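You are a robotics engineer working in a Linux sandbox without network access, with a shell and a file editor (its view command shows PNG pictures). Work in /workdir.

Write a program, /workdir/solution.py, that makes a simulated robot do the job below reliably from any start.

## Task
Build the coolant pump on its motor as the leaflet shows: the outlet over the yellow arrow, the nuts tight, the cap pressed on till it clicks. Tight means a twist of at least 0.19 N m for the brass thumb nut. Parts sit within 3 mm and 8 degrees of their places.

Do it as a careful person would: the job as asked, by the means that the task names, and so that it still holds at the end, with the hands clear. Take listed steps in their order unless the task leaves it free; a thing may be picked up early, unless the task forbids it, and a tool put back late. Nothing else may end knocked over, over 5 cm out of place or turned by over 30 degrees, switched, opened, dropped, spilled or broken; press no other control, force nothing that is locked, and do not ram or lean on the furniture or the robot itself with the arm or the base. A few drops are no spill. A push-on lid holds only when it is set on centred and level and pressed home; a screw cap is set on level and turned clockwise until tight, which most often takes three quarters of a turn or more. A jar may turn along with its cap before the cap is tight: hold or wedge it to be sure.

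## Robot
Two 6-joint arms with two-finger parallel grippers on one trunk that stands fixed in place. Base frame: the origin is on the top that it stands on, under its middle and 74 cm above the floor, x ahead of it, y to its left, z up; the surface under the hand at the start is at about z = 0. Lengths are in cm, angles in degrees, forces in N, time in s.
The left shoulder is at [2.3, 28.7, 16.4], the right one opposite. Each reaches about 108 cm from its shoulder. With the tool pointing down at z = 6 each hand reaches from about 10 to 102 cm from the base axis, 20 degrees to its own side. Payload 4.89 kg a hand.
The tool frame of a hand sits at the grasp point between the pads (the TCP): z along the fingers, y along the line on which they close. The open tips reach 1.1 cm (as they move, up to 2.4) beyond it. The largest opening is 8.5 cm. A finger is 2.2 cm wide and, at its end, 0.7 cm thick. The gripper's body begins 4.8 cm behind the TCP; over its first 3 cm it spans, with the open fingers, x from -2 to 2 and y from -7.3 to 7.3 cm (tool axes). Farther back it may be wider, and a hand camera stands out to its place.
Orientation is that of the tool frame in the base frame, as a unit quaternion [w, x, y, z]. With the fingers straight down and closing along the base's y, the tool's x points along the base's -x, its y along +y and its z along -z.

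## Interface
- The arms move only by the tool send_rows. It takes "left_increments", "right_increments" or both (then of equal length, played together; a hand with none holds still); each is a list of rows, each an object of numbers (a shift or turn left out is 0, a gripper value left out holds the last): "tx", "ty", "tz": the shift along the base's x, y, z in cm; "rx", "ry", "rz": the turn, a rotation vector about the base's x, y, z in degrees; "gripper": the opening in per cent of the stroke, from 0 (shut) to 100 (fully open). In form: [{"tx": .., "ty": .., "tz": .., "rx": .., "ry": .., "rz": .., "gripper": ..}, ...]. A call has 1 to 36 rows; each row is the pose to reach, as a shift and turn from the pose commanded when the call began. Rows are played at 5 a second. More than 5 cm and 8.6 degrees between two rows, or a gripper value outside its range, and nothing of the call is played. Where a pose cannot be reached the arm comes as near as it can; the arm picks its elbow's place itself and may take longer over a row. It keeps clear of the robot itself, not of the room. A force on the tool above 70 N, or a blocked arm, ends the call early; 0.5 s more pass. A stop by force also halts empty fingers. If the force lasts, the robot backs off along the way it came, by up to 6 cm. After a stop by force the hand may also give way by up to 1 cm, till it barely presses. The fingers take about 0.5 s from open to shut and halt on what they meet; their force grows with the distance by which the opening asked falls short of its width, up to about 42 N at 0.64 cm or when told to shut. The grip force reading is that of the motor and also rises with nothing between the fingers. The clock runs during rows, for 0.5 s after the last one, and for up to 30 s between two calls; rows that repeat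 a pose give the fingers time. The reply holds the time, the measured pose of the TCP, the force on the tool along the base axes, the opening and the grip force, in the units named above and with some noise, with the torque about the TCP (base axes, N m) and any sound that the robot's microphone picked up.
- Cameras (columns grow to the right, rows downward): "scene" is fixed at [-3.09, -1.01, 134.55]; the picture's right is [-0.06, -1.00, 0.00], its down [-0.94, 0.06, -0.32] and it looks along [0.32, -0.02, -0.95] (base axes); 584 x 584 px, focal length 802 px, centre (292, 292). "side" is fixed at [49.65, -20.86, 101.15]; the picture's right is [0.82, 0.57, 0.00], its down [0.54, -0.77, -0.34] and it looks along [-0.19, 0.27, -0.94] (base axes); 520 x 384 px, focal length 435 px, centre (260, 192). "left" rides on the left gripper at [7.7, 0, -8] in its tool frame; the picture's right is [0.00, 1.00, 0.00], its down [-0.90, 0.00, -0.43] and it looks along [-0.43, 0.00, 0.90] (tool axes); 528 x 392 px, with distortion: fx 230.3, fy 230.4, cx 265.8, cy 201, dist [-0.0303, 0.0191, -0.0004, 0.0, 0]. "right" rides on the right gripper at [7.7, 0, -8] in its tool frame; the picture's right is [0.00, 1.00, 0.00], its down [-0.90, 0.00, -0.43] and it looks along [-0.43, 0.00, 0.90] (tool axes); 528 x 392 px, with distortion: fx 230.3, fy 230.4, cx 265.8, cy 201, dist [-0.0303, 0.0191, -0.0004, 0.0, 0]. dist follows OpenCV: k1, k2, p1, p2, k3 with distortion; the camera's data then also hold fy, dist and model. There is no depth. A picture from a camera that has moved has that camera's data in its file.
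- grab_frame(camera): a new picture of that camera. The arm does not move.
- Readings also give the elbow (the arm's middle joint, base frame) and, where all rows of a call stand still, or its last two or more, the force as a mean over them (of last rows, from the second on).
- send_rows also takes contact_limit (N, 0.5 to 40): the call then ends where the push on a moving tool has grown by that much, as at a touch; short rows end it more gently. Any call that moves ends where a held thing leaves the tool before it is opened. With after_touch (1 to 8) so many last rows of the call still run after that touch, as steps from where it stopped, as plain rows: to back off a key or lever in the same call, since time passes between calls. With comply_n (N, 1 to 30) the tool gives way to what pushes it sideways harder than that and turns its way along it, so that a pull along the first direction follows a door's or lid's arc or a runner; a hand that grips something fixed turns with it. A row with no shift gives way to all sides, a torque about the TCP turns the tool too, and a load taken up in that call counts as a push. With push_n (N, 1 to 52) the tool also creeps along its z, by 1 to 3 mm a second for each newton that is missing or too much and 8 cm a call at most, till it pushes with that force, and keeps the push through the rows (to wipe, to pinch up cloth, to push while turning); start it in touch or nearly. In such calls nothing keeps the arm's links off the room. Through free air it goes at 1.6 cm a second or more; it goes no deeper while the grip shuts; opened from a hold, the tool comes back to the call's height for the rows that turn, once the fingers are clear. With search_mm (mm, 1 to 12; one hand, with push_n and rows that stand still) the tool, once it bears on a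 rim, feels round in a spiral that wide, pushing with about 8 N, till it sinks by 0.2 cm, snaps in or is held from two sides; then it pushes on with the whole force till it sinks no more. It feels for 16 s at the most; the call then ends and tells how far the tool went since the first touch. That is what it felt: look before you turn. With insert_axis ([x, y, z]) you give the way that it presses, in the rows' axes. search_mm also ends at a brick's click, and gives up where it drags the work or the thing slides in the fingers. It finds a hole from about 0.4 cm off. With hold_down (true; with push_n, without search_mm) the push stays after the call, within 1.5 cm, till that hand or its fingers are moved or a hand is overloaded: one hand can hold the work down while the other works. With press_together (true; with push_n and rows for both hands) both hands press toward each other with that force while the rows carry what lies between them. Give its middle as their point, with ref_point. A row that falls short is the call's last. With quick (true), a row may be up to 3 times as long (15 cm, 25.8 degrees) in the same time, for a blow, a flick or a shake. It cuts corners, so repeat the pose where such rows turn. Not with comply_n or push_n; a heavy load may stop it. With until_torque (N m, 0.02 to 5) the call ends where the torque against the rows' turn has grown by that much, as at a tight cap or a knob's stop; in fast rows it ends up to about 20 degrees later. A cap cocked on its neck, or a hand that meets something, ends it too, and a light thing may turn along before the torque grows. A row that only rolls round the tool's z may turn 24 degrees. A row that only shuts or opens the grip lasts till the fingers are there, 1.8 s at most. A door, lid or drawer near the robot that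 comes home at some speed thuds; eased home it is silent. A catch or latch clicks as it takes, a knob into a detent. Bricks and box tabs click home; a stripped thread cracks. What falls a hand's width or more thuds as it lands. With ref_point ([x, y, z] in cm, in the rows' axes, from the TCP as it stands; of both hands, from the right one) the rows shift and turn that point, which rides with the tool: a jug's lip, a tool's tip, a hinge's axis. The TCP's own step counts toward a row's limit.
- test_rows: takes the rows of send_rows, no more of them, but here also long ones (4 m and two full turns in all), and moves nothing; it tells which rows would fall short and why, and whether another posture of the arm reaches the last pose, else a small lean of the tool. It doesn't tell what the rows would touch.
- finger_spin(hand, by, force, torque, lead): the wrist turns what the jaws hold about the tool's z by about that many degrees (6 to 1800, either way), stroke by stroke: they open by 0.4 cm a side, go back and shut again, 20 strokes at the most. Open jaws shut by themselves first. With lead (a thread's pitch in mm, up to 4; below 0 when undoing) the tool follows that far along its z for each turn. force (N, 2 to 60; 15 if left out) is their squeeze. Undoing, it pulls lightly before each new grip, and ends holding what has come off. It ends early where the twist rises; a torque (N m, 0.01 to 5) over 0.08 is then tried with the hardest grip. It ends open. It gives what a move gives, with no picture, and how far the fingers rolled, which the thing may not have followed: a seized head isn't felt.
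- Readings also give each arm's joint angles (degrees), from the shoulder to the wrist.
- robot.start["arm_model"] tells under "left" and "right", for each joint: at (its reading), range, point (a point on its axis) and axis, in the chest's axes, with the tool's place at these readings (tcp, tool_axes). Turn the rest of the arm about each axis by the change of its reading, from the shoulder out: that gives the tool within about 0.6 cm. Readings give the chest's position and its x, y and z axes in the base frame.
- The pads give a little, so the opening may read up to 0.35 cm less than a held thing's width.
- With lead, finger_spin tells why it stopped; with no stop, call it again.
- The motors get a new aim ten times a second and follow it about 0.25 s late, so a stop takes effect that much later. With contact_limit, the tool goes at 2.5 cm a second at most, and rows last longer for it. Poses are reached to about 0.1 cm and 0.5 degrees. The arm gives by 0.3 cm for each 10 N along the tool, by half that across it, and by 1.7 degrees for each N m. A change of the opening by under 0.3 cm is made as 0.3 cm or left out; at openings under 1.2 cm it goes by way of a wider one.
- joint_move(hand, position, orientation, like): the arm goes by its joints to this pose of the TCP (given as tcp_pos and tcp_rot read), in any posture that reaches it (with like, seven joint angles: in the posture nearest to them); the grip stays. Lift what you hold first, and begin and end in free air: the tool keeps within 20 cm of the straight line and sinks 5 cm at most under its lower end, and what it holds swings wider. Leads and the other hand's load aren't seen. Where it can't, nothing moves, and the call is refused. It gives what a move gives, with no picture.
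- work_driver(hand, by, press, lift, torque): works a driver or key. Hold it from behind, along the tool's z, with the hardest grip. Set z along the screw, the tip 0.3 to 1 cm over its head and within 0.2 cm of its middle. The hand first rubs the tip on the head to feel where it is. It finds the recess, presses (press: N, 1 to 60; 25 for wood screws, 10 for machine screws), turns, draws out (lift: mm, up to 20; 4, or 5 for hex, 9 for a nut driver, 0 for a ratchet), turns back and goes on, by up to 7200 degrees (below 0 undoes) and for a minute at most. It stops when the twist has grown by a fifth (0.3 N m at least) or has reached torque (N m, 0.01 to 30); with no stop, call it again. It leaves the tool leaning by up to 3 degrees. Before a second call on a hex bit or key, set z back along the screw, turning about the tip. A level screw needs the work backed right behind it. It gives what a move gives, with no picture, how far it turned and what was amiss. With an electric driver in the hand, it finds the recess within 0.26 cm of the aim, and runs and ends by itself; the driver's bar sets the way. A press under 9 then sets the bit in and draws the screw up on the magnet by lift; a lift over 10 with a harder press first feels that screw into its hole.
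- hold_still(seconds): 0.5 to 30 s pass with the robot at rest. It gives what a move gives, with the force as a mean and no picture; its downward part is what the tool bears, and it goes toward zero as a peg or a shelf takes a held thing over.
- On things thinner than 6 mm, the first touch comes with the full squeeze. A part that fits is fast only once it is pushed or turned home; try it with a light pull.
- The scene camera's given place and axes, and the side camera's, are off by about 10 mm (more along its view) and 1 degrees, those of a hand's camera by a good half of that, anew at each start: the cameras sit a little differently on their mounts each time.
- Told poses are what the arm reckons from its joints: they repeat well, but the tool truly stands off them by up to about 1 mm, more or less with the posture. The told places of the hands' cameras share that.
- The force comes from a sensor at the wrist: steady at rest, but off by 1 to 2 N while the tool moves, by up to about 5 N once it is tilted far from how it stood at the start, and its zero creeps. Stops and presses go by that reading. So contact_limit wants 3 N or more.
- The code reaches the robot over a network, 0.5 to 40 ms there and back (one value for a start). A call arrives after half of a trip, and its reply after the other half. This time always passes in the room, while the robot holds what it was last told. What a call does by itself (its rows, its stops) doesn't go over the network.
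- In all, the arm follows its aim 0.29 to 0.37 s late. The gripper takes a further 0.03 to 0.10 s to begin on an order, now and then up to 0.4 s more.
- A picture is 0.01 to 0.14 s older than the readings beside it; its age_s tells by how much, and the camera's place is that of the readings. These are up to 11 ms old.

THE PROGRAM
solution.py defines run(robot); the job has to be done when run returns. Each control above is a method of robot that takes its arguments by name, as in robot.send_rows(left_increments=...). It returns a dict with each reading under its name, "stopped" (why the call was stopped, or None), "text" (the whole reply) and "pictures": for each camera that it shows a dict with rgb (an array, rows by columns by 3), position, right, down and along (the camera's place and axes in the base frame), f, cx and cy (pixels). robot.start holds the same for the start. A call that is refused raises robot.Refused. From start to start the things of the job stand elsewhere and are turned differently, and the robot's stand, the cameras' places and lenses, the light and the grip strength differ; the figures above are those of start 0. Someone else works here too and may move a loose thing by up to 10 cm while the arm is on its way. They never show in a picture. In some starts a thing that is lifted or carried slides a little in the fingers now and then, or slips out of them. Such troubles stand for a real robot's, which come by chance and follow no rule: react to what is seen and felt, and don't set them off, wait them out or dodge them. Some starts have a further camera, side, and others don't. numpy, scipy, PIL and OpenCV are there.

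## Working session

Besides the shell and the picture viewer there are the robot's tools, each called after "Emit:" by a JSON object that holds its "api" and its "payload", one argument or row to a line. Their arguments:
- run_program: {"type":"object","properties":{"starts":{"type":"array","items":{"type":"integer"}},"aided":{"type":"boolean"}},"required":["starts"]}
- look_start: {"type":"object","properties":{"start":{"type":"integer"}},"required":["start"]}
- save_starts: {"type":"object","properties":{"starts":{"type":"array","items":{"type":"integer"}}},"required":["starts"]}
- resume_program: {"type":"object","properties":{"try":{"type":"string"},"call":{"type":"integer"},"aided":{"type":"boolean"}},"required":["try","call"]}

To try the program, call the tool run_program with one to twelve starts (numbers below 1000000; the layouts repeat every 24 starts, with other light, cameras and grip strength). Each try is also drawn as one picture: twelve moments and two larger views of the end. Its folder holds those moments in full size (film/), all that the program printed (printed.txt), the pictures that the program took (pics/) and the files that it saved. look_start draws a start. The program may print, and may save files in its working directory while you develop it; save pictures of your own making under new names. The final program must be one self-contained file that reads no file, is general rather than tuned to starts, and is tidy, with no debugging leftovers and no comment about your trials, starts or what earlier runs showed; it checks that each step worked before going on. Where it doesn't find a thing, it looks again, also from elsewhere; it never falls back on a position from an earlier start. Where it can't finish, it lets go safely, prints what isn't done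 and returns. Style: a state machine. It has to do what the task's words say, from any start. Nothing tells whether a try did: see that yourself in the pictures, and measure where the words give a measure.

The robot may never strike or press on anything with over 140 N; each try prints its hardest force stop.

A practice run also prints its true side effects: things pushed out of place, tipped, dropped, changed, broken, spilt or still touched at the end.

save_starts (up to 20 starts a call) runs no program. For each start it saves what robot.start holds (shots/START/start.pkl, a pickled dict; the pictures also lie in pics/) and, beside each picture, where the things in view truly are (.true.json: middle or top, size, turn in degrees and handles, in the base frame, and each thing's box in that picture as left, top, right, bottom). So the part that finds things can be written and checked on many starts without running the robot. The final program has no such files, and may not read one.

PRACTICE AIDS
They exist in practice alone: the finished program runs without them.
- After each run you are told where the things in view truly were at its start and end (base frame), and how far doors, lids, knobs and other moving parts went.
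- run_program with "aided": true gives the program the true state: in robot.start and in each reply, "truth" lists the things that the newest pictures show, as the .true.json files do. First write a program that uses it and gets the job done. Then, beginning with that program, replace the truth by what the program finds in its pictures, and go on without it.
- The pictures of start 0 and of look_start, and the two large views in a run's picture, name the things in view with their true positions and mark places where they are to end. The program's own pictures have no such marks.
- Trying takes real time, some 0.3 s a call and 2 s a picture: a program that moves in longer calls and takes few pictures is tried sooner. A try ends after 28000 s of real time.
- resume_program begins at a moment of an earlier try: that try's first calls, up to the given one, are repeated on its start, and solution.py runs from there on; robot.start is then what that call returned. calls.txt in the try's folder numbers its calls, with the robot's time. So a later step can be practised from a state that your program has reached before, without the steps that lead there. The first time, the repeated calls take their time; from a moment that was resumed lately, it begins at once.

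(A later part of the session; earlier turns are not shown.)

```bash
cd /workdir; cat src/c_pictures.py; sed -n 46,210p src/d_shapes.py
```

```text
# ---------------------------------------------------------------- pictures

COLOURS = {'light': ((-0.07, 0.07), (-0.09, 0.09), (-0.5, 1)),
           'dark': ((-0.12, 0.12), (-0.15, 0.15), (-9, -0.4)),
           'yellow': ((-0.08, 0.25), (0.33, 9), (-0.9, 1)),
           'brass': ((-0.02, 0.19), (0.08, 0.75), (-1.3, 1)),
           'orange': ((0.24, 9), (0.15, 9), (-2, 1)),
           'red': ((0.2, 9), (-0.3, 0.36), (-2.5, 0.2)),
           'green': ((-9, -0.17), (0.03, 9), (-2.5, 0.2)),
           'blue': ((-0.35, -0.04), (-0.45, -0.07), (-1.5, -0.1))}


def picture_axes(picture):
    axes = np.array([picture['right'], picture['down'], picture['along']], float).T
    return Rotation.from_matrix(axes).as_matrix()


class Mount:
    """Where a camera sits on its hand: as told, plus an error that is found from pictures."""

    def __init__(self, picture, tcp, rot):
        self.place = (np.array(picture['position']) - tcp) @ rot
        self.axes = rot.T @ picture_axes(picture)
        self.error = np.zeros(6)
        self.tint = np.zeros(3)


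def finger_solids(width):
    """What the fingers hide, in the tool frame."""
    tip, half = finger_reach(width), width / 2
    solids = []
    for side in (-1, 1):
        pad = corners((-1.2, 1.2), (half - 0.05, half + 1.1), (tip - 4, tip + 0.08))
        joint = corners((-1.5, 1.5), (half - 0.2, half + 2.4), (tip - 4.2,))
        link = corners((-2, 2), (half - 0.7, half + 4.4), (tip - 4.6, tip - 6.5))
        root = corners((-2, 2), (0.5, 7.4), (-8,))
        solids += [Solid(points * [1, side, 1])
                   for points in (pad, np.vstack([pad[2::4] - 0.3 * UP, joint]),
                                  np.vstack([link, root]))]
    return solids


class View:
    """A picture of a hand camera, with the pose of the hand that took it."""

    def __init__(self, picture, mount, tcp, width, arms):
        self.rgb = np.ascontiguousarray(picture['rgb'])
        self.smooth = cv2.GaussianBlur(self.rgb.astype(np.float32), (0, 0), 0.55)
        self.logs = np.log(self.smooth + 4)
        self.mount, self.tcp, self.width, self.arms = mount, tcp, width, arms
        self.rot = picture_axes(picture) @ mount.axes.T
        self.focal = np.array([picture['f'], picture.get('fy', picture['f'])])
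        self.centre = np.array([picture['cx'], picture['cy']]) - 0.5
        self.dist = np.array(picture.get('dist', np.zeros(5)), float)
        self.size = np.array(self.rgb.shape[1::-1])
        self.fingers = finger_solids(width)

    @property
    def eye(self):
        return self.tcp + self.rot @ (self.mount.place + self.mount.error[:3])

    @property
    def axes(self):
        return self.rot @ self.mount.axes @ spin(self.mount.error[3:])

    def project(self, points):
        local = (points - self.eye) @ self.axes
        flat = np.clip(local[..., :2] / np.maximum(local[..., 2:], 1e-3), -3, 3)
        k1, k2, p1, p2, k3 = self.dist
        r2 = (flat ** 2).sum(-1, keepdims=True)
        gain = 1 + r2 * (k1 + r2 * (k2 + r2 * k3)) + 2 * (flat @ [p2, p1])[..., None]
        return (flat * gain + r2 * [p2, p1]) * self.focal + self.centre

    def bearings(self, pixels):
        """Unit rays of pixels in the camera's own frame."""
        flat = ((np.asarray(pixels, float) - self.centre) / self.focal).reshape(-1, 1, 2)
        flat = cv2.undistortPoints(flat, np.eye(3), self.dist).reshape(-1, 2)
        rays = np.c_[flat, np.ones(len(flat))]
        return rays / norm(rays, axis=1, keepdims=True)

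    def on_plane(self, pixels, z):
        rays = self.bearings(pixels) @ self.axes.T
        return self.eye + rays * (z - self.eye[2]) / np.minimum(rays[:, 2:], -0.05)

    def inside(self, pixels):
        return np.all((pixels > 3) & (pixels < self.size - 4), -1)

    def sees(self, points, screens):
        """Which points are in the picture and hidden neither by the robot nor by a screen."""
        eye = self.eye
        seen = self.inside(self.project(points))
        for screen in [*screens, *POST]:
            seen &= ~screen.hides(points, eye)
        for finger in self.fingers:
            seen &= ~finger.hides((points - self.tcp) @ self.rot, (eye - self.tcp) @ self.rot)
        rays, (centres, radii) = (points - eye)[:, None], self.arms
        share = np.clip((rays * (centres - eye)).sum(-1) / (rays ** 2).sum(-1), 0, 1)
        return seen & (norm(eye + share[..., None] * rays - centres, axis=-1) > radii).all(1)

    def table_logs(self):
        """Colour of the table: of the brighter half of what the robot leaves free."""
        logs = self.logs[~self.robot_mask][::7]
        low, high = np.percentile(logs[:, 1], [55, 92])
        return np.median(logs[(logs[:, 1] >= low) & (logs[:, 1] <= high)], 0)

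    @cached_property
    def tones(self):
        """Per pixel: redness, yellowness and brightness, as logarithms against the table's."""
        logs = self.logs - np.float32(self.mount.tint + self.table_logs()[1])
        return logs @ np.float32([[1, 0, 0], [-1, 1, 1], [0, -1, 0]])

    def share(self, colour):
        """Per pixel, from 0 to 1: how well it fits one of the COLOURS."""
        low, high = np.float32(COLOURS[colour]).T
        depth = np.minimum(self.tones - low, high - self.tones) / np.float32([0.07, 0.09, 0.2])
        return np.clip(depth + 0.5, 0, 1).prod(-1)

    @cached_property
    def robot_mask(self):
        """The pixels that show the fingers, the arms or the post."""
        mask = np.zeros(self.rgb.shape[:2], np.uint8)
        outlines = [self.tcp + solid.points @ self.rot.T for solid in self.fingers]
        shell = Solid.BEVELS / norm(Solid.BEVELS, axis=1, keepdims=True)
        outlines += [centre + 1.1 * radius * shell for centre, radius in zip(*self.arms)]
        for points in outlines + [solid.points for solid in POST]:
            self.paint(mask, points)
        return cv2.dilate(mask, np.ones((5, 5), np.uint8)) > 0

    def paint(self, mask, points):
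        """Marks the pixels that the convex hull of some points covers."""
        depth = (points - self.eye) @ self.axes[:, 2] - 2
        front, back = depth > 0, depth <= 0
        if front.any():
            share = (depth[front, None] / (depth[front, None] - depth[back]))[..., None]
            cuts = points[front, None] + share * (points[back] - points[front, None])
            local = (np.vstack([points[front], cuts.reshape(-1, 3)]) - self.eye) @ self.axes
            pixels = local[:, :2] / local[:, 2:] * self.focal + self.centre
            cv2.fillConvexPoly(mask, cv2.convexHull(pixels.round().astype(np.int32)), 1)


def match_features(views):
    """Pairs of rays (view, ray, view, ray) to the same bit of texture."""
    sift = cv2.SIFT_create(900, contrastThreshold=0.012, enable_precise_upscale=True)
    found = []
    for view in views:
        grey = cv2.cvtColor(view.rgb, cv2.COLOR_RGB2GRAY)
        keys, traits = sift.detectAndCompute(grey, (~view.robot_mask).astype(np.uint8))
        found.append((view.bearings([key.pt for key in keys]), traits) if len(keys) > 5 else None)
    pairs = []
    for a, b in itertools.combinations([i for i, item in enumerate(found) if item], 2):
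        for best, second in cv2.BFMatcher().knnMatch(found[a][1], found[b][1], 2):
            if best.distance < 0.8 * second.distance:
                pairs.append((a, *found[a][0][best.queryIdx], b, *found[b][0][best.trainIdx]))
    return np.reshape(pairs, (-1, 2, 4))


def triangulate(views, pairs):
    """Where pairs of rays meet, by how many pixels they miss, and pixels per cm of height."""
    index = pairs[..., 0].astype(int)
    eyes = np.array([view.eye for view in views])[index]
    rays = np.einsum('nkij,nkj->nki', np.array([view.axes for view in views])[index], pairs[..., 1:])
    normal = np.cross(rays[:, 0], rays[:, 1])
    sine = norm(normal, axis=1) + 1e-9
    base = eyes[:, 1] - eyes[:, 0]
    ranges = (np.cross(base[:, None], rays[:, ::-1]) * normal[:, None]).sum(-1) / sine[:, None] ** 2
    scale = views[0].focal[0] / np.clip(norm(ranges, axis=1), 20, 150) * (ranges.min(1) > 10)
    miss = (base * normal).sum(1) / sine * scale + 99 * (scale == 0)
    return (eyes + ranges[..., None] * rays).mean(1), miss, sine * scale


def calibrate(views):
    """Corrects the cameras' mounts so that the views agree. Returns the points seen twice."""
    pairs = match_features(views)
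    mounts = list(dict.fromkeys(view.mount for view in views))

    def residuals(errors, chosen):
        for mount, error in zip(mounts, errors.reshape(-1, 6)):
            mount.error = error
        return np.r_[triangulate(views, chosen)[1], errors * np.tile([1, 1, 8, 1, 1, 1], len(mounts))]

    for gate in (12., 4., 1.5, 1.):
        points, miss, sharpness = triangulate(views, pairs)
        good = pairs[(np.abs(miss) < gate) & (sharpness > 0.4) & (points[:, 2] > -8)]
        errors = np.concatenate([mount.error for mount in mounts])
        residuals(least_squares(residuals, errors, args=(good,), loss='soft_l1',
                                f_scale=gate / 4).x, good)
    for mount in mounts:
        table = np.array([view.table_logs() for view in views if view.mount is mount])
        mount.tint = np.median(table - table[:, 1:2], 0)
    points, miss, sharpness = triangulate(views, pairs)
    return points[(np.abs(miss) < 0.8) & (sharpness > 0.8)]


def find_leaflet(points):
    """Solids for the leaflet, which leans back by 30 degrees, and for the wall behind it."""
    points = points[(points[:, 2] > 2) & (points[:, 2] < 27) & (norm(points, axis=1) < 120)]

    def on_sheet(yaw):
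        feet = points @ polar(1, yaw, -np.tan(np.radians(30)))
        close = np.abs(feet[:, None] - feet) < 0.6
        best = close[close.sum(1).argmax()]
        return best.sum(), yaw, np.median(feet[best]), best

    count, yaw, foot, chosen = max(map(on_sheet, range(-90, 91)), key=lambda item: item[0])
    if count < 30:
        raise Setback('the leaflet was not found')
    left, right = np.percentile(points[chosen] @ polar(1, yaw + 90), [1, 99])
    ends = min(right - 40.5, left - 2.5), max(left + 40.5, right + 2.5)
    frame, back = turn('z', yaw).T, foot + 19.5
    sheet = np.vstack([corners((foot - 0.7, back), ends, (0,)),
                       corners((foot + 14.6, foot + 16.2), ends, (27,))])
    wall = corners((back + 1, back + 40), (-120, 120), (0, 150))
    return Solid(sheet @ frame), Solid(wall @ frame)
                          for point, way in self.circle(at, outer, z)[::2]]
        for outline, _, high, colour in slabs:
            for a, b in zip(outline, np.roll(outline, -1, 0)):
                count = int(np.clip(3 * norm(b - a), 3, 20))
                points = a + (b - a) * (np.arange(count)[:, None] + 0.5) / count + high * UP
                rims += [(point, (b - a) / norm(b - a)) for point in points]
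                middle = outline.mean(0) + high * UP
                spots += [(0.6 * point + 0.4 * middle, UP, colour) for point in points]
        self.rims, self.edges = np.array(rims), np.array(rims + feet)
        self.spots = [np.array(column) for column in zip(*(spot for spot in spots if spot[2]))]

    @staticmethod
    def circle(at, radius, z):
        count = int(np.clip(26 * radius, 12, 60)) if radius else 0
        return [(at + polar(radius, a, z), polar(1, a + 90))
                for a in np.linspace(0, 360, count, endpoint=False)]

    def hides(self, points, eye):
        """Which points it hides from an eye; all in its own frame."""
        rays = eye - points
        hidden = np.zeros(len(points), bool)
        climb = np.where(np.abs(rays[:, 2]) < 1e-6, 1e-6, rays[:, 2])
        for at, inner, outer, low, high, _ in self.tubes:
            ends = np.sort([(z - points[:, 2]) / climb for z in (low + 0.02, high - 0.02)], 0)
            first, last = np.maximum(ends[0], 0), np.minimum(ends[1], 1)
            flat, drift = (points - at)[:, :2], rays[:, :2]
            nearest = np.clip(-(flat * drift).sum(1) / ((drift ** 2).sum(1) + 1e-9), first, last)
            least, *outmost = (norm(flat + t[:, None] * drift, axis=1)
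                               for t in (nearest, first, last))
            hidden |= (first < last) & (least < outer - 0.02) & (
                np.maximum(*outmost) > (inner + 0.02 if inner else -1))
        for block in self.blocks:
            hidden |= block.hides(points, eye)
        return hidden

    def outline(self, eye):
        """Points and tangents of the edges and flanks that an eye sees."""
        edges = [self.edges]
        for at, _, outer, low, high, _ in self.tubes:
            away = (eye - at)[:2]
            half = np.degrees(np.arccos(min(1., outer / max(norm(away), 1e-6))))
            heights = np.linspace(low, high, int(min(5 * (high - low), 14)) + 2)[1:-1]
            edges += [[(at + polar(outer, heading(away) + sign * half, z), UP)]
                      for sign in (-1, 1) for z in heights]
        edges = np.vstack(edges)
        return edges[~self.hides(edges[:, 0], eye)].transpose(1, 0, 2)

    def swatches(self, eye):
        """Points of the coloured faces that look toward an eye, and their colours."""
        points, normals, colours = self.spots
        rays = eye - points
        seen = ((rays * normals).sum(1) > 0.55 * norm(rays, axis=1)) & ~self.hides(points, eye)
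        return points[seen], colours[seen]


LUGS = (60, 180, 300)
STUDS = [polar(4.5, angle) for angle in LUGS]
MOTOR = Shape(
    [tube(1.83, 3.1, 11.6, 12.5, 'light'), tube(0, 4.2, 0, 8.8), tube(1.83, 2.9, 8.8, 11.6)]
    + [tube(0, 0.29, 12.5, 17.8, at=stud) for stud in STUDS],
    [slab(bar(2.9, 5.27, 0.77), 11.6, 12.5, 'light', angle) for angle in LUGS]
    + [slab(((4.4, -1.09), (6.04, 0), (4.4, 1.09)), 11.3, 11.48, 'yellow'),
       slab(bar(3, 4.45, 0.52), 11.3, 11.48, 'yellow')])
TERMINAL_BOX = corners((3.6, 6.15), (-2.3, 2.3), (2.4, 7.4)) @ turn('z', 150).T
REAR = Shape([tube(1.46, 2.9, 3, 3.52, 'light'), tube(2.21, 2.4, 3.52, 4.1),
              tube(1.46, 1.71, 0, 3), tube(0.5, 0.78, 0.3, 0.92), tube(0, 1.71, 0, 0.3)],
             rests=(68, 180))
SPINDLE = Shape([tube(0, 0.4, 0, 5.6, 'light')], rests=(90,), contrast=8)
RING = Shape([tube(0.46, 0.92, 0, 0.5, 'dark')], lone=True, rests=(90,))
IMPELLER = Shape([tube(0.44, 2.1, 2.05, 2.19, 'green'), tube(0.44, 0.8, 2.19, 3),
                  tube(0.44, 1.32, 0, 2.05)], lone=True, rests=(69, 148, 180))
SEAL = Shape([tube(2.44, 2.83, 0.14, 0.26, 'red')], lone=True)
FRONT = Shape([tube(0.7, 2.86, 0, 2.6, 'dark'), tube(0.76, 1.07, 2.6, 4.6, 'dark')]
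              + [tube(0.34, 0.766, 0, 2.6, 'dark', stud) for stud in STUDS],
              [slab(bar(3.5, 4.8, 0.81), 0.6, 1.5, 'yellow'), slab(bar(4.8, 6.3, 0.7), 0.6, 1.5)])
NUT = Shape([tube(0.3, 1.2, 0.5, 1.5, 'brass'), tube(0.3, 0.7, 0, 0.5, 'brass')], lone=True,
            rests=(45, 90, 180))
STRAINER = Shape([tube(0.6, 1.03, 1.28, 2.1, 'brass'), tube(0, 0.62, 0, 2.1)], lone=True,
                 rests=(72, 90, 180))
CAP = Shape([tube(0, 1.38, 0.04, 1.75, 'orange'), tube(1.12, 1.45, 0, 0.08)], lone=True,
            rests=(86, 180))
BOARD = Shape([tube(0.4, 0.9, 0.45, 2.1, at=(-4, 0)), tube(0.75, 1.1, 0.45, 1.2, at=(-8.3, 0))],
              [slab(bar(-11, 11, 4), 0, 0.45, 'blue')])
BOARD_TOP, RAIL_TOP = 0.6, 1.4
HOLDERS = (BOARD.hulls[:2] + [drum((0.5, y), 0.55, 0.45, 1.9) for y in (-2.1, 2.1)]
           + [corners((x - 0.25, x + 0.25), (-3.3, 3.3), (0.45, RAIL_TOP)) for x in (5.2, 8.8)])


def assembly(pieces):
    """One shape made of others, each with its foot at some point."""
    return Shape([(at + at_height(foot, 0), inner, outer, low + foot[2], high + foot[2], colour)
                  for shape, foot in pieces for at, inner, outer, low, high, colour in shape.tubes],
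                 [(outline + at_height(foot, 0), low + foot[2], high + foot[2], colour)
                  for shape, foot in pieces for outline, low, high, colour in shape.slabs])


@dataclass(eq=False)
class Thing:
    """A shape at a pose."""
    shape: Shape
    pos: np.ndarray
    rot: np.ndarray = field(default_factory=lambda: np.eye(3))

    @property
    def yaw(self):
        return heading(self.rot[:, 0])

    @property
    def tilt(self):
        return slant(self.rot)

    @property
    def middle(self):
        return self.point(self.shape.height / 2 * UP)

    @property
    def waist(self):
        """The middle of its main tube."""
        return self.point(np.mean(self.shape.tubes[0][3:5]) * UP)

    def turned(self, yaw):
        """The same thing, turned about the vertical through its waist."""
        rot = turn('z', yaw)
        return Thing(self.shape, self.waist + rot @ (self.pos - self.waist), rot @ self.rot)

    def lies_like(self, other):
        lever = max(self.shape.radius, self.shape.height / 2)
        return max(norm(self.middle - other.middle), lever * norm((self.rot - other.rot)[:, 2])) < 0.33

    def point(self, local):
        return self.pos + local @ self.rot.T

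    def local(self, point):
        return (point - self.pos) @ self.rot

    def hides(self, points, eye):
        return self.shape.hides(self.local(points), self.local(eye))

    def hull(self):
        return self.point(np.vstack(self.shape.hulls))

    def seen_from(self, pos, rot):
        """The same thing, in the frame of a tool at this pose."""
        return Thing(self.shape, (self.pos - pos) @ rot, rot.T @ self.rot)

    def carried(self, pos, rot):
        """Where a thing that is given in the tool's frame is, with the tool at this pose."""
        return Thing(self.shape, pos + rot @ self.pos, rot @ self.rot)

    def tool_for(self, pos, rot):
        """The pose of the tool that brings a thing, given in the tool's frame, to this pose."""
        return pos - rot @ self.rot.T @ self.pos, rot @ self.rot.T


def resting(shape, tilt):
    """A shape that rests on the floor at a tilt, with its middle over the origin."""
    thing = Thing(shape, 0 * UP, turn('y', tilt))
    if tilt:
        thing.pos = -at_height(thing.middle, thing.hull()[:, 2].min())
    return thing
```

```bash
cd /workdir; ls; cat dev/build.sh; awk 'length>104{print FILENAME": "FNR": "$0}' src/*.py; wc -l src/*.py
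```

```text
dev
pics
runs
shots
solution.py
src
start0
tmp
#!/bin/sh
cat /workdir/src/[a-z]_*.py > /workdir/dev/pump.py
grep -v '# DEV$' /workdir/dev/pump.py > /workdir/dev/final.py
src/f_table.py: 106:             self.dbg.append((score * (now - 0.6 * before) * 0.3 ** misses, f'{thing.middle[0]:.0f},{thing.middle[1]:.0f}/{thing.tilt:.0f}:{score:.2f}*({now:.2f}-{before:.2f})'.replace('0.', '.')))  # DEV
src/f_table.py: 113:         d = sorted(self.dbg)[::-1]; xy = lambda s: np.array(eval(s.split('/')[0])); d = d[:1] + [x for x in d if norm(xy(x[1]) - xy(d[0][1])) > 2.5][:1]  # DEV
src/f_table.py: 201:         self.dbg = ' '.join(f'{t.tilt:.0f}/{heading(t.rot[:,2]):.0f}/{t.hull()[:, 2].min():.1f}:{e:.0f}' for c, e, t in sorted(options, key=lambda o: -o[1])[:3] if c)  # DEV
src/g_job.py: 165:             poses += itertools.islice((pose for pose in side if self.room(hand, [pose], STROKE) > 1.6), 1)
src/g_job.py: 437:         options = self.rate_grips(part, self.grips(part) if thing.tilt < 20 else self.fallen_grips(part))
  212 src/a_geometry.py
  289 src/b_motion.py
  215 src/c_pictures.py
  205 src/d_shapes.py
  206 src/e_finding.py
  237 src/f_table.py
  706 src/g_job.py
 2070 total
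```

```bash
cd /workdir; cat src/g_job.py | sed -n 1,360p
```

```text
# ---------------------------------------------------------------- the job

def over_floor(pos, rot, width, floor):
    """A tool pose, raised as far as is needed to keep the finger tips off a floor."""
    lowest = floor + 0.1 + 1.1 * abs(rot[2, 0]) - finger_reach(width) * rot[2, 2]
    return at_height(pos, max(pos[2], lowest)), rot


def in_hand(thing, pose):
    """A thing in the frame of the tool that grips it; a round one shares the tool's y."""
    held = thing.seen_from(*pose)
    if thing.shape.round:
        held.rot = held.rot @ turn('z', heading(held.rot[1]) - 90)
    return held


def repeats(tried, hand, pos, rot):
    """How many of the grips that were tried are much like this one."""
    return sum(who is hand and norm(where - pos) < 3 and norm(between(how, rot)) < 30
               for who, where, how in tried)


class Job:
    """The state machine. Each state is a method that returns the next one."""
    OUTLOOKS = ((30, 9, 0), (30, 9, 65), (24, 14, 120), (24, 14, -70), (14, 13, -165))
    HOVER = 20.             # height of a part's foot as it comes over the pump
    KNURL = 2.              # from the TCP to the middle of a nut that is being turned
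    SLIPPING = np.array([0.2, 0.2, 0.02, 1, 1, 2])      # how far a held part may be off
    PATIENCE, MOST_STATES = 8, 300

    def __init__(self, robot):
        self.cell = Cell(robot)
        self.table = Table(self.cell)
        self.hand = self.cell.hands[0]
        self.part = self.held = self.source = self.holder = self.anchor = None
        self.calibrated, self.poor_holds = set(), []
        self.surveys = self.setbacks = self.slips = 0

    def run(self):
        state = self.survey
        state = vars(self).pop('first', state)  # DEV
        for _ in range(self.MOST_STATES):
            try:
                state = state()
            except Setback as setback:
                print(f'Setback: {setback}.')
                self.setbacks += 1
                state = self.recover
            if not state:
                return
            if self.setbacks > self.PATIENCE:
                break
        self.give_up()

    # ------------------------------------------------------------ helpers

    def use(self, hand):
        """Makes room for a hand by parking the other."""
        hand.other.park()
        self.hand = hand

    def rooms(self, hand, poses, width, ignore, other):
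        """Clearance of a hand in each of some poses, with the other arm in a given posture."""
        postures = [hand.arm.solve(*pose) for pose in poses]
        reached = [posture is not None for posture in postures]
        rooms = np.full(len(poses), -np.inf)
        if any(reached):
            rooms[reached] = self.cell.clearance(
                hand, np.array(list(itertools.compress(postures, reached))), width, ignore, other)
        return rooms

    def room(self, hand, poses, width, ignore=()):
        """Least clearance of a hand in some poses while the other is parked."""
        return self.rooms(hand, poses, width, ignore, hand.other.parked()).min()

    def roll_needed(self, hand, pose):
        return abs(hand.arm.solve(*pose)[5] - hand.joints[5])

    def sight_pump(self, screens=(), view=None):
        """Measures the pump from where the hand is."""
        view = view or self.hand.look()
        if not self.table.measure(self.table.pump, view, 4, screens):
            raise Setback('the pump is not where it was')
        return view

    def views_from(self, poses, width=STROKE):
        """Yields the views from those of the poses that the hand can get to."""
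        for pose in poses:
            if self.hand.reaches(pose, 1.5):
                with suppress(NoWay):
                    self.hand.travel(*pose, width=None if self.hand.shut else width)
                    yield self.hand.look()

    def come_over_pump(self, width, yaws=range(0, 360, 30)):
        """Brings a hand upright over the pump, the one at work if it can."""
        poses = [(at_height(self.table.pump.pos, self.HOVER + 4), pointing(yaw)) for yaw in yaws]
        for hand in (self.hand, self.hand.other):
            clear = [pose for pose in poses if self.room(
                hand, [pose, (pose[0] - 4 * UP, pose[1])], width, ('pump',)) > 0]
            if clear:
                self.use(hand)
                return hand.travel(*min(clear, key=lambda pose: self.roll_needed(hand, pose)), width)
        raise Setback('no hand gets over the pump')

    def refine_camera(self):
        """Corrects the camera's mount on close views of the pump from all round."""
        pump = self.table.pump
        poses = [(pump.pos + (23.5 + 4 * (k % 2)) * UP, pointing(pump.yaw + 72 * k)) for k in range(5)]
        views = [self.sight_pump(view=view) for view in self.views_from(poses, 5)]
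        if views:
            fit([pump], views, mount_freedom=np.array([0.1, 0.1, 0.15, 0.15, 0.15, 0.15]))
        self.calibrated.add(self.hand)

    def withdraw(self):
        """Lifts the hand clear of the table and of the pump."""
        hand, pump = self.hand, self.table.pump
        near = pump and norm((hand.aim[0] - pump.pos)[:2]) < 9
        if hand.aim[0][2] < (self.HOVER + 3 if near else 10):
            hand.line(at_height(hand.aim[0], self.HOVER + 3.2 if near else 10.5), step=2)

    def release(self, stage):
        """Opens the fingers a little and leaves the part."""
        hand, part = self.hand, self.part
        hand.load, self.held, part.stage = hand.load[:0], None, stage
        hand.set_width(max(hand.width + 0.8, 1.3))
        self.withdraw()

    def advance(self, part, stage):
        part.stage, self.setbacks = stage, 0
        self.table.pump.shape = self.table.pump_shape()
        self.table.update()

    # ------------------------------------------------------------ finding and choosing

    def survey(self):
        """Looks over the whole table with both hands, from other places each time."""
        shift, veer = polar(6 * bool(self.surveys), 180 + 100 * self.surveys), 35 * self.surveys
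        self.surveys += 1
        if not self.table.sheet:
            for hand in self.cell.hands:
                hand.line(at_height(hand.aim[0], max(hand.aim[0][2], 40)))
        worker, views = self.hand, []
        for hand in self.cell.hands:
            self.use(hand)
            views += self.views_from([(np.array([x, hand.side * y, 40.]) + shift,
                                       pointing(hand.side * yaw + veer))
                                      for x, y, yaw in self.OUTLOOKS])
        if self.held:
            self.use(worker)
        self.table.survey(views)
        for part in self.table.wanted():
            part.doubtful, part.misses = True, []
        if self.table.missing():
            raise Setback(f'not found: {", ".join(self.table.missing())}')
        return self.choose

    def outlooks(self, hand, point, distances):
        """For each of four sides, the nearest pose from which a hand can look at a point."""
        poses = []
        for yaw in heading(-hand.aim[1][:, 0]) + 35 * self.setbacks + np.arange(0, 360, 90):
            rots = [pointing(yaw, pitch) for pitch in (0, -30, 30)]
            side = ((at_height(point, 0) - away * rot[:, 2], rot) for away in distances for rot in rots)
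            poses += itertools.islice((pose for pose in side if self.room(hand, [pose], STROKE) > 1.6), 1)
        return poses

    def search(self):
        """Looks round the place where the hand is for things that have moved."""
        centre = at_height(self.hand.aim[0], 0)
        views = list(self.views_from(self.outlooks(self.hand, centre, (28, 35))))
        if views:
            self.table.review(views, centre)
        return self.choose

    def examine(self):
        """Looks closely, from all round, at a part that may have fallen over."""
        part = self.part
        poses = {hand: self.outlooks(hand, part.thing.middle, (11, 18, 25)) for hand in self.cell.hands}
        self.use(max(poses, key=lambda hand: 1.2 * (hand is self.hand) + sum(
            -11 * rot[2, 2] ** 3 / pos[2] for pos, rot in poses[hand])))
        views = list(self.views_from(poses[self.hand]))
        if not views or not self.table.identify(part, views):
            self.table.dismiss(part)
            raise Setback(f'the {part.name} is not made out')
        return self.choose

    def choose(self):
        table = self.table
        if table.missing():
            return self.survey
        self.part = part = next((part for part in table.parts if part.stage < FITTED),
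                                table.parts[-1])
        least = min(nut.stage for nut in table.nuts)
        if part.shape is STRAINER and least < FAST:
            return self.run_down if least < SNUG else self.tighten
        if part.stage == LOOSE:
            return self.examine if part.doubtful else (
                self.set_out if part.thing.tilt > 20 else self.pick)
        return {HELD: self.place, PLACED: self.check, FITTED: self.press_cap,
                FAST: self.finish}[part.stage]

    # ------------------------------------------------------------ taking and placing

    def grips(self, part):
        """Widths and tool poses that take a part which stands upright, or nearly so."""
        thing, floor = part.thing, self.table.floor(part.thing)
        yaws = (0, 180) if part.shape is SEAL and part.home else range(0, 360, 15)
        sides = (-2.63, 2.63) if part.shape is SEAL else (0,)
        for pitch, yaw, side in itertools.product(range(-48, 49, 12), yaws, sides):
            rot = thing.rot @ pointing(yaw, pitch)
            pos = thing.point(polar(side, yaw + 90, part.tip)) - finger_reach(part.width) * rot[:, 2]
            yield part.width, over_floor(pos, rot, part.width, floor)

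    def placings(self, hand, part, held):
        """Tool poses that hold a part at its release, with their clearance and some play in yaw."""
        pump = self.table.pump
        for yaw in (0,) if part.shape is FRONT else range(0, 360, 15):
            pos, rot = held.tool_for(pump.point(at_height(part.seat, part.release)),
                                     turn('z', pump.yaw + yaw))
            poses = [(pos + rise * UP, turn('z', play) @ rot)
                     for rise in (0, self.HOVER - part.release) for play in (-4, 4)]
            yield self.room(hand, poses, part.width + 1, ('pump',)), (pos, rot)

    def rate_grips(self, part, grips):
        """Merit, hand, width and pose for those of some grips that a hand can make."""
        ignore = ('finger tips', part.name, self.table.floor(part.thing) and 'board',
                  part.home and 'holders')
        screens, options = POST + self.cell.solids['pump'], []
        for hand, (width, (pos, rot)) in itertools.product(self.cell.hands, grips):
            room = self.room(hand, [(pos, rot), (pos + 6 * UP, rot)], width + 1.4, ignore)
            if room > -1.5:
                room = min(room, self.room(hand, [(pos, rot)], width, ignore))
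                eyes = [pos + rot @ hand.mount.place + rise * UP for rise in (0, 6)]
                hidden = np.mean([np.any([solid.hides(part.thing.hull(), eye) for solid in screens], 0)
                                  for eye in eyes])
                merit = ((min(room, 2) if room > 0 else 8 * room - 12) - (180 - slant(rot)) / 15
                         - 4 * hidden - 6 * repeats(part.tried, hand, pos, rot)
                         + 0.5 * (hand is self.hand) - self.roll_needed(hand, (pos, rot)) / 1000)
                options.append((merit, hand, width, (pos, rot)))
        return sorted(options, key=lambda option: -option[0])

    def pick(self):
        """Takes a part with the best grip that can also put it in its place."""
        part = self.part
        for _, hand, width, pose in self.rate_grips(part, self.grips(part)):
            if any(room > 0.2 for room, _ in self.placings(hand, part, in_hand(part.thing, pose))):
                self.take(hand, width, *pose)
                part.stage = HELD
                return self.place
        return self.set_out

    def take(self, hand, width, pos, rot):
        """Grips the part with the tool at this pose, corrected by what it sees, and lifts it."""
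        part, table = self.part, self.table
        offset, opening, floor = pos - part.thing.middle, width + 1.4, table.floor(part.thing)
        part.tried.append((hand, pos, rot))
        self.use(hand)
        if hand not in self.calibrated:
            self.refine_camera()
        hand.travel(at_height(pos, max(10.5, pos[2] + 4.5)), rot, opening)
        view, part.doubtful = hand.look(), True
        if part.home and table.measure(table.board, view):
            table.place_board_parts()
        expected = part.thing.middle
        if not table.measure(part.thing, view, 0 if part.home else 2.5) or norm(
                part.thing.middle - expected) > 1:
            raise Setback(f'the {part.name} is not where it was')
        pos = part.thing.middle + offset
        hand.line(at_height(pos, hand.aim[0][2]))
        hand.line(pos, step=0.5, contact_limit=8)
        if hand.pose[0][2] > pos[2] + 0.3:
            raise Setback(f'the fingers met something at the {part.name}')
        if not table.measure(part.thing, hand.look()) and part.thing.tilt < 20:
            raise Setback(f'the {part.name} is not between the fingers')
        if norm(part.thing.middle + offset - hand.pose[0]) > 0.08:
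            hand.settle(part.thing.middle + offset)
        if pos[2] < over_floor(pos - UP, rot, width, floor)[0][2] + 0.02:
            hand.lower(pos[2] - 0.4, 4)
            hand.line(hand.pose[0] + (finger_reach(width) - finger_reach(opening) + 0.05) * UP)
        hand.set_width(0)
        if abs(hand.width - width) > 0.2:
            if not part.home:
                table.dismiss(part)
            raise Setback(f'the {part.name} is not gripped as planned')
        self.held = in_hand(part.thing, hand.pose)
        aside = self.held.waist[1]
        self.held.pos[1] += np.sign(aside) * 2.535 * (part.shape is SEAL) - aside
        part.thing, part.home, self.source = None, None, hand.aim
        table.update()
        hand.load = np.array([[*self.held.middle, np.hypot(part.shape.radius, part.shape.height / 2)]])
        hand.rise(5, step=1.5)

    def sight_load(self, view):
        """Measures how the part lies in the fingers, where it may have slid or turned."""
        if abs(self.hand.width - self.part.width) > 0.3:
            raise Setback(f'the {self.part.name} is not in the fingers')
        thing = self.held.carried(view.tcp, view.rot)
        trials = [thing.turned(yaw) for yaw in ((0,) if thing.shape.round else range(-16, 17, 4))]
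        thing = max(trials, key=lambda trial: fit([trial], [view], self.SLIPPING)[0])
        self.held = thing.seen_from(view.tcp, view.rot)

    def place(self):
        part, hand, pump = self.part, self.hand, self.table.pump
        self.sight_load(hand.look())
        load, hand.load = hand.load, hand.load[:0]
        _, (pos, rot) = max(self.placings(hand, part, self.held), key=lambda option: (
            min(option[0], 1) - (option[0] > 0 and self.roll_needed(hand, option[1]) / 2000)))
        hand.load = load
        yaw = self.held.carried(pos, rot).yaw - pump.yaw

        def tool_at(z):
            return self.held.tool_for(pump.point(at_height(part.seat, z)), turn('z', pump.yaw + yaw))

        hand.travel(*tool_at(self.HOVER))
        self.cell.clicked = False
        for z in (part.entry + 0.8, part.entry + 0.4):
            self.sight_load(self.sight_pump([self.held.carried(*hand.pose)]))
            pos, rot = tool_at(z)
            hand.line(at_height(pos, hand.aim[0][2]), rot)
            if hand.line(pos, step=0.5, contact_limit=6):
                raise Setback(f'the {part.name} met something over the pump')
        self.insert(tool_at(part.entry + 0.4)[0], tool_at(part.release)[0][2])
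        self.release(PLACED)
        return self.check

    def insert(self, start, depth):
        """Lowers the held part to a depth; where it catches, tries a little to each side."""
        hand = self.hand
        for k, radius in enumerate([0] + [0.07] * 4 + [0.14] * 6):
            hand.settle(start + polar(radius, heading(hand.aim[1][:, 1]) + 90 + 137.5 * k))
            height = np.inf
            while hand.pose[0][2] < height - 0.1:
                height = hand.pose[0][2]
                hand.lower(depth - 0.05)
                if hand.pose[0][2] < depth + 0.15:
                    return
                hand.line(hand.pose[0] + 0.03 * UP)
            hand.line(at_height(hand.aim[0], start[2]), step=1)
        raise Setback(f'the {self.part.name} does not go in')

    def inspect(self, part, freedom):
        """Measures a part on the pump, from other sides if need be, in the motor's frame."""
        pump = self.table.pump
        for attempt in range(4):
            if attempt or norm(self.hand.aim[0] - pump.point(at_height(part.seat, 23))) > 4:
                yaw = heading(-self.hand.aim[1][:, 0]) + 90 * bool(attempt)
                self.come_over_pump(5, yaw + np.arange(0, 181, 30))
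            view = self.sight_pump([Thing(part.shape, pump.point(part.seat), pump.rot)])
            thing = Thing(part.shape, pump.point(part.seat), pump.rot)
            if confirm(thing, view, [pump], freedom=freedom):
                self.note('seat', pump.local(thing.pos) - part.seat)  # DEV
                return thing.seen_from(pump.pos, pump.rot)
        part.stage = LOOSE
        raise Setback(f'the {part.name} is not on the pump')

    def centre_seal(self, attempt):
        """Strokes a seal that hangs on the casing's rim into its place, with both fingers."""
        pump = self.table.pump
        self.come_over_pump(7, pump.yaw + 60 * attempt + np.array([0, 180]))
```

```bash
cd /workdir; cat src/g_job.py | sed -n 360,710p
```

```text
        self.come_over_pump(7, pump.yaw + 60 * attempt + np.array([0, 180]))
        hand = self.hand
        self.sight_pump()
        hand.settle(at_height(pump.pos, 17.5))
        if not hand.lower(13.2 + finger_reach(5.7)):
            hand.set_width(5.65)
            hand.set_width(7)
        self.withdraw()

    def check(self):
        part = self.part
        if part.shape is SEAL:
            for attempt in itertools.count():
                seal = self.inspect(part, np.array([0.3, 0.3, 0.1, 5, 5, 0]))
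                self.note('seal', seal.pos, seal.tilt)  # DEV
                if seal.tilt < 2.5 and norm(seal.pos[:2]) < 0.12:
                    break
                if attempt == 6:
                    raise Setback('the seal does not lie flat')
                self.centre_seal(attempt)
        else:
            self.inspect(part, np.array([0.04, 0.04, 0.1, 0.5, 0.5, 2]))
        self.advance(part, FITTED)
        return self.choose

    # ------------------------------------------------------------ fallen parts

    def fallen_grips(self, part):
        """Widths and tool poses that take a fallen part across its waist, or by its ends."""
        thing, floor, height = part.thing, self.table.floor(part.thing), part.shape.height
        yaws = range(0, 360, 15) if thing.tilt > 173 else [heading(-thing.rot[:, 2])]
        holds = [(part.width, thing.waist + shift * thing.rot[:, 2], yaw) for yaw in yaws
                 for shift in ((0, 1.7, -1.7) if part.shape is SPINDLE else (0,))]
        if abs(thing.tilt - 90) < 25:
            holds.append((height, thing.middle, yaws[0] + 90))
        for (width, point, yaw), pitch, flip in itertools.product(
                holds, (45, 35, 22, 0, -22, -45), (0, 180)):
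            rot = pointing(yaw, pitch) @ turn('z', flip)
            pos = point - (finger_reach(width) - 0.2 - 0.07 * width) * rot[:, 2]
            if pitch:
                lack = over_floor(pos, rot, width, floor)[0][2] - pos[2]
                pos = pos + np.clip(lack / rot[2, 0], -0.85, 0.85) * rot[:, 0]
            yield width, over_floor(pos, rot, width, floor)

    def setting(self, thing, width, pose):
        """The least tilt at which a part so gripped can be put on the table.

        With it comes the pose of the tool that puts the part over the origin.
        """
        body = hand_balls(width)
        body = body[body[:, 3] > TIP_BALL]
        for tilt in (0, 90, -90):
            rest = resting(thing.shape, tilt)
            pos, rot = over_floor(*in_hand(thing, pose).tool_for(rest.pos, rest.rot), width, 0)
            clear = (pos[2] + body[:, :3] @ rot[2] - body[:, 3]).min() > 0.2
            if abs(tilt) < thing.tilt - 20 and slant(rot) > 120 and clear:
                return abs(tilt), (pos, rot)
        foot = at_height(thing.middle, thing.hull()[:, 2].min())
        return thing.tilt, over_floor(pose[0] - foot, pose[1], width, 0)

    def free_spots(self, near):
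        """Places on the table, the freest and nearest first."""
        spots = corners(range(16, 53, 3), range(-33, 34, 3), (0,))
        solids = POST + [solid for group in self.cell.solids.values() for solid in group]
        room = np.min([solid.distance(spots + 0.2 * UP) for solid in solids], 0)
        return spots[np.argsort(norm(spots - near, axis=1) / 8 - np.minimum(room, 10))]

    def set_out(self):
        """Moves a fallen or hemmed-in part into the open, turned toward upright if it can be."""
        part, thing = self.part, self.part.thing

        def worth(option):
            merit, _, width, pose = option
            tilt, (_, rot) = self.setting(thing, width, pose)
            return (merit - tilt / 8 - max(160 - slant(rot), 0) / 10 + pose[1][2, 0] / 2
                    - 2 * (width != part.width))

        options = self.rate_grips(part, self.grips(part) if thing.tilt < 20 else self.fallen_grips(part))
        if not options:
            self.table.dismiss(part)
            raise Setback(f'no hand can take the {part.name}')
        _, hand, width, pose = max(options, key=worth)
        self.take(hand, width, *pose)
        return self.set_down

    def set_down(self):
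        """Puts the held part on a free spot of the table, to be gripped anew."""
        hand, width = self.hand, self.hand.width
        tilt, (pos, rot) = self.setting(self.held.carried(*self.source), width, self.source)
        load, hand.load = hand.load, hand.load[:0]

        def room(pos, rot):
            """Clearance for putting the part down, and for the grip that will stand it up."""
            poses, down = [(pos, rot), (pos + 6 * UP, rot)], self.held.carried(pos, rot)
            if 20 < tilt < 173:
                poses.append((down.middle + 2 * UP, pointing(heading(-down.rot[:, 2]), 45)))
            return min(0.6, self.room(hand, poses, width + 1.4, ('finger tips',)))

        pose = max(((spot + turn('z', yaw) @ pos, turn('z', yaw) @ rot)
                    for spot in self.free_spots(self.source[0])[self.setbacks:][:60:4]
                    for yaw in range(0, 360, 30)),
                   key=lambda pose: room(*pose))
        hand.load = load
        return self.put_down(*pose)

    def put_down(self, pos, rot):
        hand = self.hand
        hand.travel(at_height(pos, max(10.5, pos[2] + 4.5)), rot)
        hand.line(pos + 1.5 * UP, step=2)
        hand.lower(pos[2] - 0.1, 4)
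        self.part.thing = self.held.carried(*hand.pose)
        self.release(LOOSE)
        self.table.update()
        return self.choose

    # ------------------------------------------------------------ nuts

    def nut_grip(self, nut, rot):
        return self.table.pump.point(at_height(nut.seat, 17.15)) - self.KNURL * rot[:, 2], rot

    def turning_room(self, hand, nut, other, turns=2, pitch=0, flip=0):
        """Tool orientations on a nut, 15 degrees apart clockwise, and their clearance."""
        rots = [pointing(-15 * k, pitch) @ turn('z', flip) for k in range(int(24 * turns))]
        grips = [self.nut_grip(nut, rot) for rot in rots]
        poses = [(pos + rise * UP, rot) for pos, rot in grips for rise in (0, 4)]
        rooms = self.rooms(hand, poses, 3.3, ('pump', 'stud of ' + nut.name), other)
        return rots, rooms.reshape(-1, 2).min(1)

    def reach_nut(self, nut, rot):
        """Sets the open fingers round a nut on its stud."""
        hand = self.hand
        hand.travel(self.nut_grip(nut, rot)[0] + 4 * UP, rot, 3.3)
        self.sight_pump()
        pos, _ = self.nut_grip(nut, rot)
        hand.settle(pos + 2 * UP)
        if hand.lower(pos[2]):
            raise Setback(f'the fingers met something at {nut.name}')

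    def run_down(self):
        """Screws the nuts down in turn until each begins to bear."""
        loose = [nut for nut in self.table.nuts if nut.stage < SNUG]
        for limit, nut in itertools.product((5.2 * 360, 3 * 360), loose):
            options = []
            for hand in self.cell.hands:
                rots, room = self.turning_room(hand, nut, hand.other.parked())
                spans, _ = ndimage.label(room > 0.4)
                if spans.any():
                    span = np.array(rots)[spans == np.bincount(spans)[1:].argmax() + 1]
                    options.append((len(span) + 4 * (hand is self.hand), hand, span))
            if not options:
                raise Setback(f'no hand can turn {nut.name}')
            _, hand, span = max(options, key=lambda option: option[0])
            self.use(hand)
            self.reach_nut(nut, span[0])
            stroke = 15. * (len(span) - 1)
            for turned in np.arange(0, limit, stroke):
                if turned:
                    hand.send([{}] + hand.roll_rows(-stroke, lead=0.1), 3.3)
                    self.sight_pump()
                    pos, _ = self.nut_grip(nut, span[0])
                    if norm((pos - hand.pose[0])[:2]) > 0.5:
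                        hand.settle(pos)
                bears = hand.send([{}] + hand.roll_rows(stroke, lead=0.1), 0, until_torque=0.09)
                if abs(hand.width - nut.width) > 0.2:
                    raise Setback(f'{nut.name} is not between the fingers')
                if bears:
                    break
            hand.set_width(3.3)
            hand.rise(4)
            nut.seat[2] = 16.15
            self.table.pump.shape = self.table.pump_shape()
        for nut in loose:
            self.advance(nut, SNUG)
        return self.choose

    def holds(self, nut):
        """Ways to hold the pump by another nut while a nut is tightened.

        They end with one that leaves room to spare for this nut and for a further one.
        """
        pump = self.table.pump
        others = [other for other in self.table.nuts if other is not nut]
        for pitch, holder, anchor, yaw, flip in itertools.product(
                (55, 42, 70, 25), (self.hand.other, self.hand), others, range(0, 360, 20), (0, 180)):
            rot = pointing(yaw, pitch) @ turn('z', flip)
            pos = at_height(pump.point(anchor.seat), 17.45) + polar(0.4, yaw) - 2 * rot[:, 2]
            room = self.room(holder, [(pos, rot), (pos - 5 * rot[:, 2], rot)], 3.6,
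                             ('pump', 'stud of ' + anchor.name))
            if room > 0:
                merit = min(2 * room, self.working_room(holder, (pos, rot), nut)[0], 1.5)
                serves_more = merit > 1 and any(self.working_room(holder, (pos, rot), other)[0] > 1
                                                for other in others if other is not anchor)
                merit += 0.3 * serves_more - repeats(self.poor_holds, holder, pos, rot)
                yield merit, holder, (pos, rot), anchor
                if merit > 1.75:
                    return

    def working_room(self, holder, pose, nut):
        """Clearance and first orientation of the best short stroke beside the holding hand."""
        options = []
        for pitch, flip in ((0, 0), (30, 0), (30, 180)):
            rots, room = self.turning_room(holder.other, nut, holder.arm.solve(*pose), 1.2, pitch, flip)
            room = np.lib.stride_tricks.sliding_window_view(room, 4).min(-1) - 0.3 * bool(pitch)
            options.append((room.max(), rots[room.argmax()]))
            if room.max() > 1:
                break
        return max(options, key=lambda option: option[0])

    def take_hold(self, holder, pose):
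        pump, (pos, rot) = self.table.pump, pose
        grip = pump.local(pos)
        self.use(holder)
        holder.travel(pos - 5 * rot[:, 2], rot, 3.6)
        self.sight_pump()
        holder.settle(pump.point(grip) - 3 * rot[:, 2])
        if holder.line(pump.point(grip), step=0.4, contact_limit=5):
            raise Setback('the holding hand met something')
        holder.set_width(0)
        if abs(holder.width - self.anchor.width) > 0.2:
            raise Setback('the pump is not held')
        self.holder, self.hand = holder, holder.other

    def let_go_of_pump(self):
        """Takes the holding hand off the pump, after the other has made room if it can."""
        holder, self.holder = self.holder, None
        if holder:
            with suppress(Setback):
                self.use(holder)
            holder.set_width(3.6)
            holder.line(holder.aim[0] - 5 * holder.aim[1][:, 2], step=2)
            self.use(holder)

    def hold_serves(self, nut):
        return bool(self.holder and nut is not self.anchor
                    and self.working_room(self.holder, self.holder.aim, nut)[0] > 1)

    def tighten(self):
        """Tightens the next nut while the other hand holds the pump.

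        A nut that goes further down eases the others, so these are then tried again.
        """
        nuts = self.table.nuts
        nut = min((nut for nut in nuts if nut.stage < FAST),
                  key=lambda nut: (nut.rounds, not self.hold_serves(nut)))
        poor_holds = list(self.poor_holds)
        if not self.hold_serves(nut):
            self.let_go_of_pump()
            merit, holder, pose, self.anchor = max(self.holds(nut), key=lambda hold: hold[0],
                                                   default=(-np.inf,) * 4)
            self.note('hold', nut.name, merit, self.anchor and self.anchor.name)  # DEV
            if merit < -0.8:
                self.poor_holds = []
                raise Setback(f'the pump cannot be held for {nut.name}')
            self.poor_holds.append((holder, *pose))
            self.take_hold(holder, pose)
        self.reach_nut(nut, self.working_room(self.holder, self.holder.aim, nut)[1])
        strokes, self.poor_holds = self.turn_tight(nut), poor_holds
        self.note('tight', nut.name, strokes, self.slips)  # DEV
        if (strokes > 1 or not nut.rounds) and nut.rounds < 3:
            for other in nuts:
                other.stage = SNUG
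        nut.rounds += 1
        self.advance(nut, FAST)
        if all(nut.stage == FAST for nut in nuts):
            self.let_go_of_pump()
        return self.choose

    def turn_tight(self, nut):
        """Turns till the twist is well over the 0.19 N m of a tight nut. Returns the strokes.

        Weak fingers slip over the knurl sooner, so less is asked of them.
        """
        hand = self.hand
        for stroke in range(1, 21):
            hand.set_width(0)
            if abs(hand.width - nut.width) > 0.2:
                raise Setback(f'{nut.name} is not between the fingers')
            twist = np.clip(0.0115 * hand.reading('grasp_force'), 0.22, 0.32) - 0.01 * self.slips
            if hand.send(hand.swing_rows(38, self.KNURL, 5), until_torque=max(twist, 0.205)):
                hand.send(hand.swing_rows(6, self.KNURL))
                hand.set_width(3.3)
                hand.rise(4)
                return stroke
            self.slips += stroke > 7
            hand.send([{}] + hand.swing_rows(-38, self.KNURL), 3.3)
        raise Setback(f'{nut.name} does not get tight')

    # ------------------------------------------------------------ the cap

    def press_cap(self):
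        """Presses the cap with the shut fingers, harder and harder, till it clicks."""
        pump, cap = self.table.pump, self.part
        self.come_over_pump(3)
        hand = self.hand
        self.sight_pump()
        top = cap.seat[2] + CAP.height + finger_reach(0)
        hand.set_width(0)
        hand.settle(at_height(pump.pos, top + 0.8))
        hand.lower(top + 0.1)
        for force in (12, 20, 30, 40, 50):
            hand.push(force)
            if self.cell.clicked:
                break
        hand.line(at_height(hand.aim[0], top + 3), step=1)
        if not self.cell.clicked:
            raise Setback('the cap did not click')
        self.advance(cap, FAST)
        return self.choose

    # ------------------------------------------------------------ setbacks and the end

    def recover(self):
        """Gets the hands clear, and then finds out how things stand."""
        hand, part, pump = self.hand, self.part, self.table.pump
        if self.held and hand.width < 0.25:
            over = pump and norm((hand.pose[0] - pump.pos)[:2]) < 6
            self.release(PLACED if over else LOOSE)
            if over:
                return self.check
        elif hand.shut and not self.held:
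            hand.set_width(min(hand.width + 0.9, STROKE))
        with suppress(Setback):
            self.withdraw()
        self.let_go_of_pump()
        if self.held and (part.stage == LOOSE or self.setbacks % 3 == 0):
            return self.set_down
        return self.search if self.table.sheet else self.survey

    def give_up(self):
        with suppress(Setback):
            self.recover()
        with suppress(Setback):
            if self.held:
                self.put_down(*self.source)
        for part in self.table.parts:
            if part.stage < FITTED:
                print(f'Not done: the {part.name} is not fitted.')
            elif part.stage < FAST and part.shape in (NUT, CAP):
                print(f'Not done: the {part.name} is not made fast.')

    def finish(self):
        self.hand.rise(8)
        print('The pump is built.')


def run(robot):
    Job(robot).run()
```

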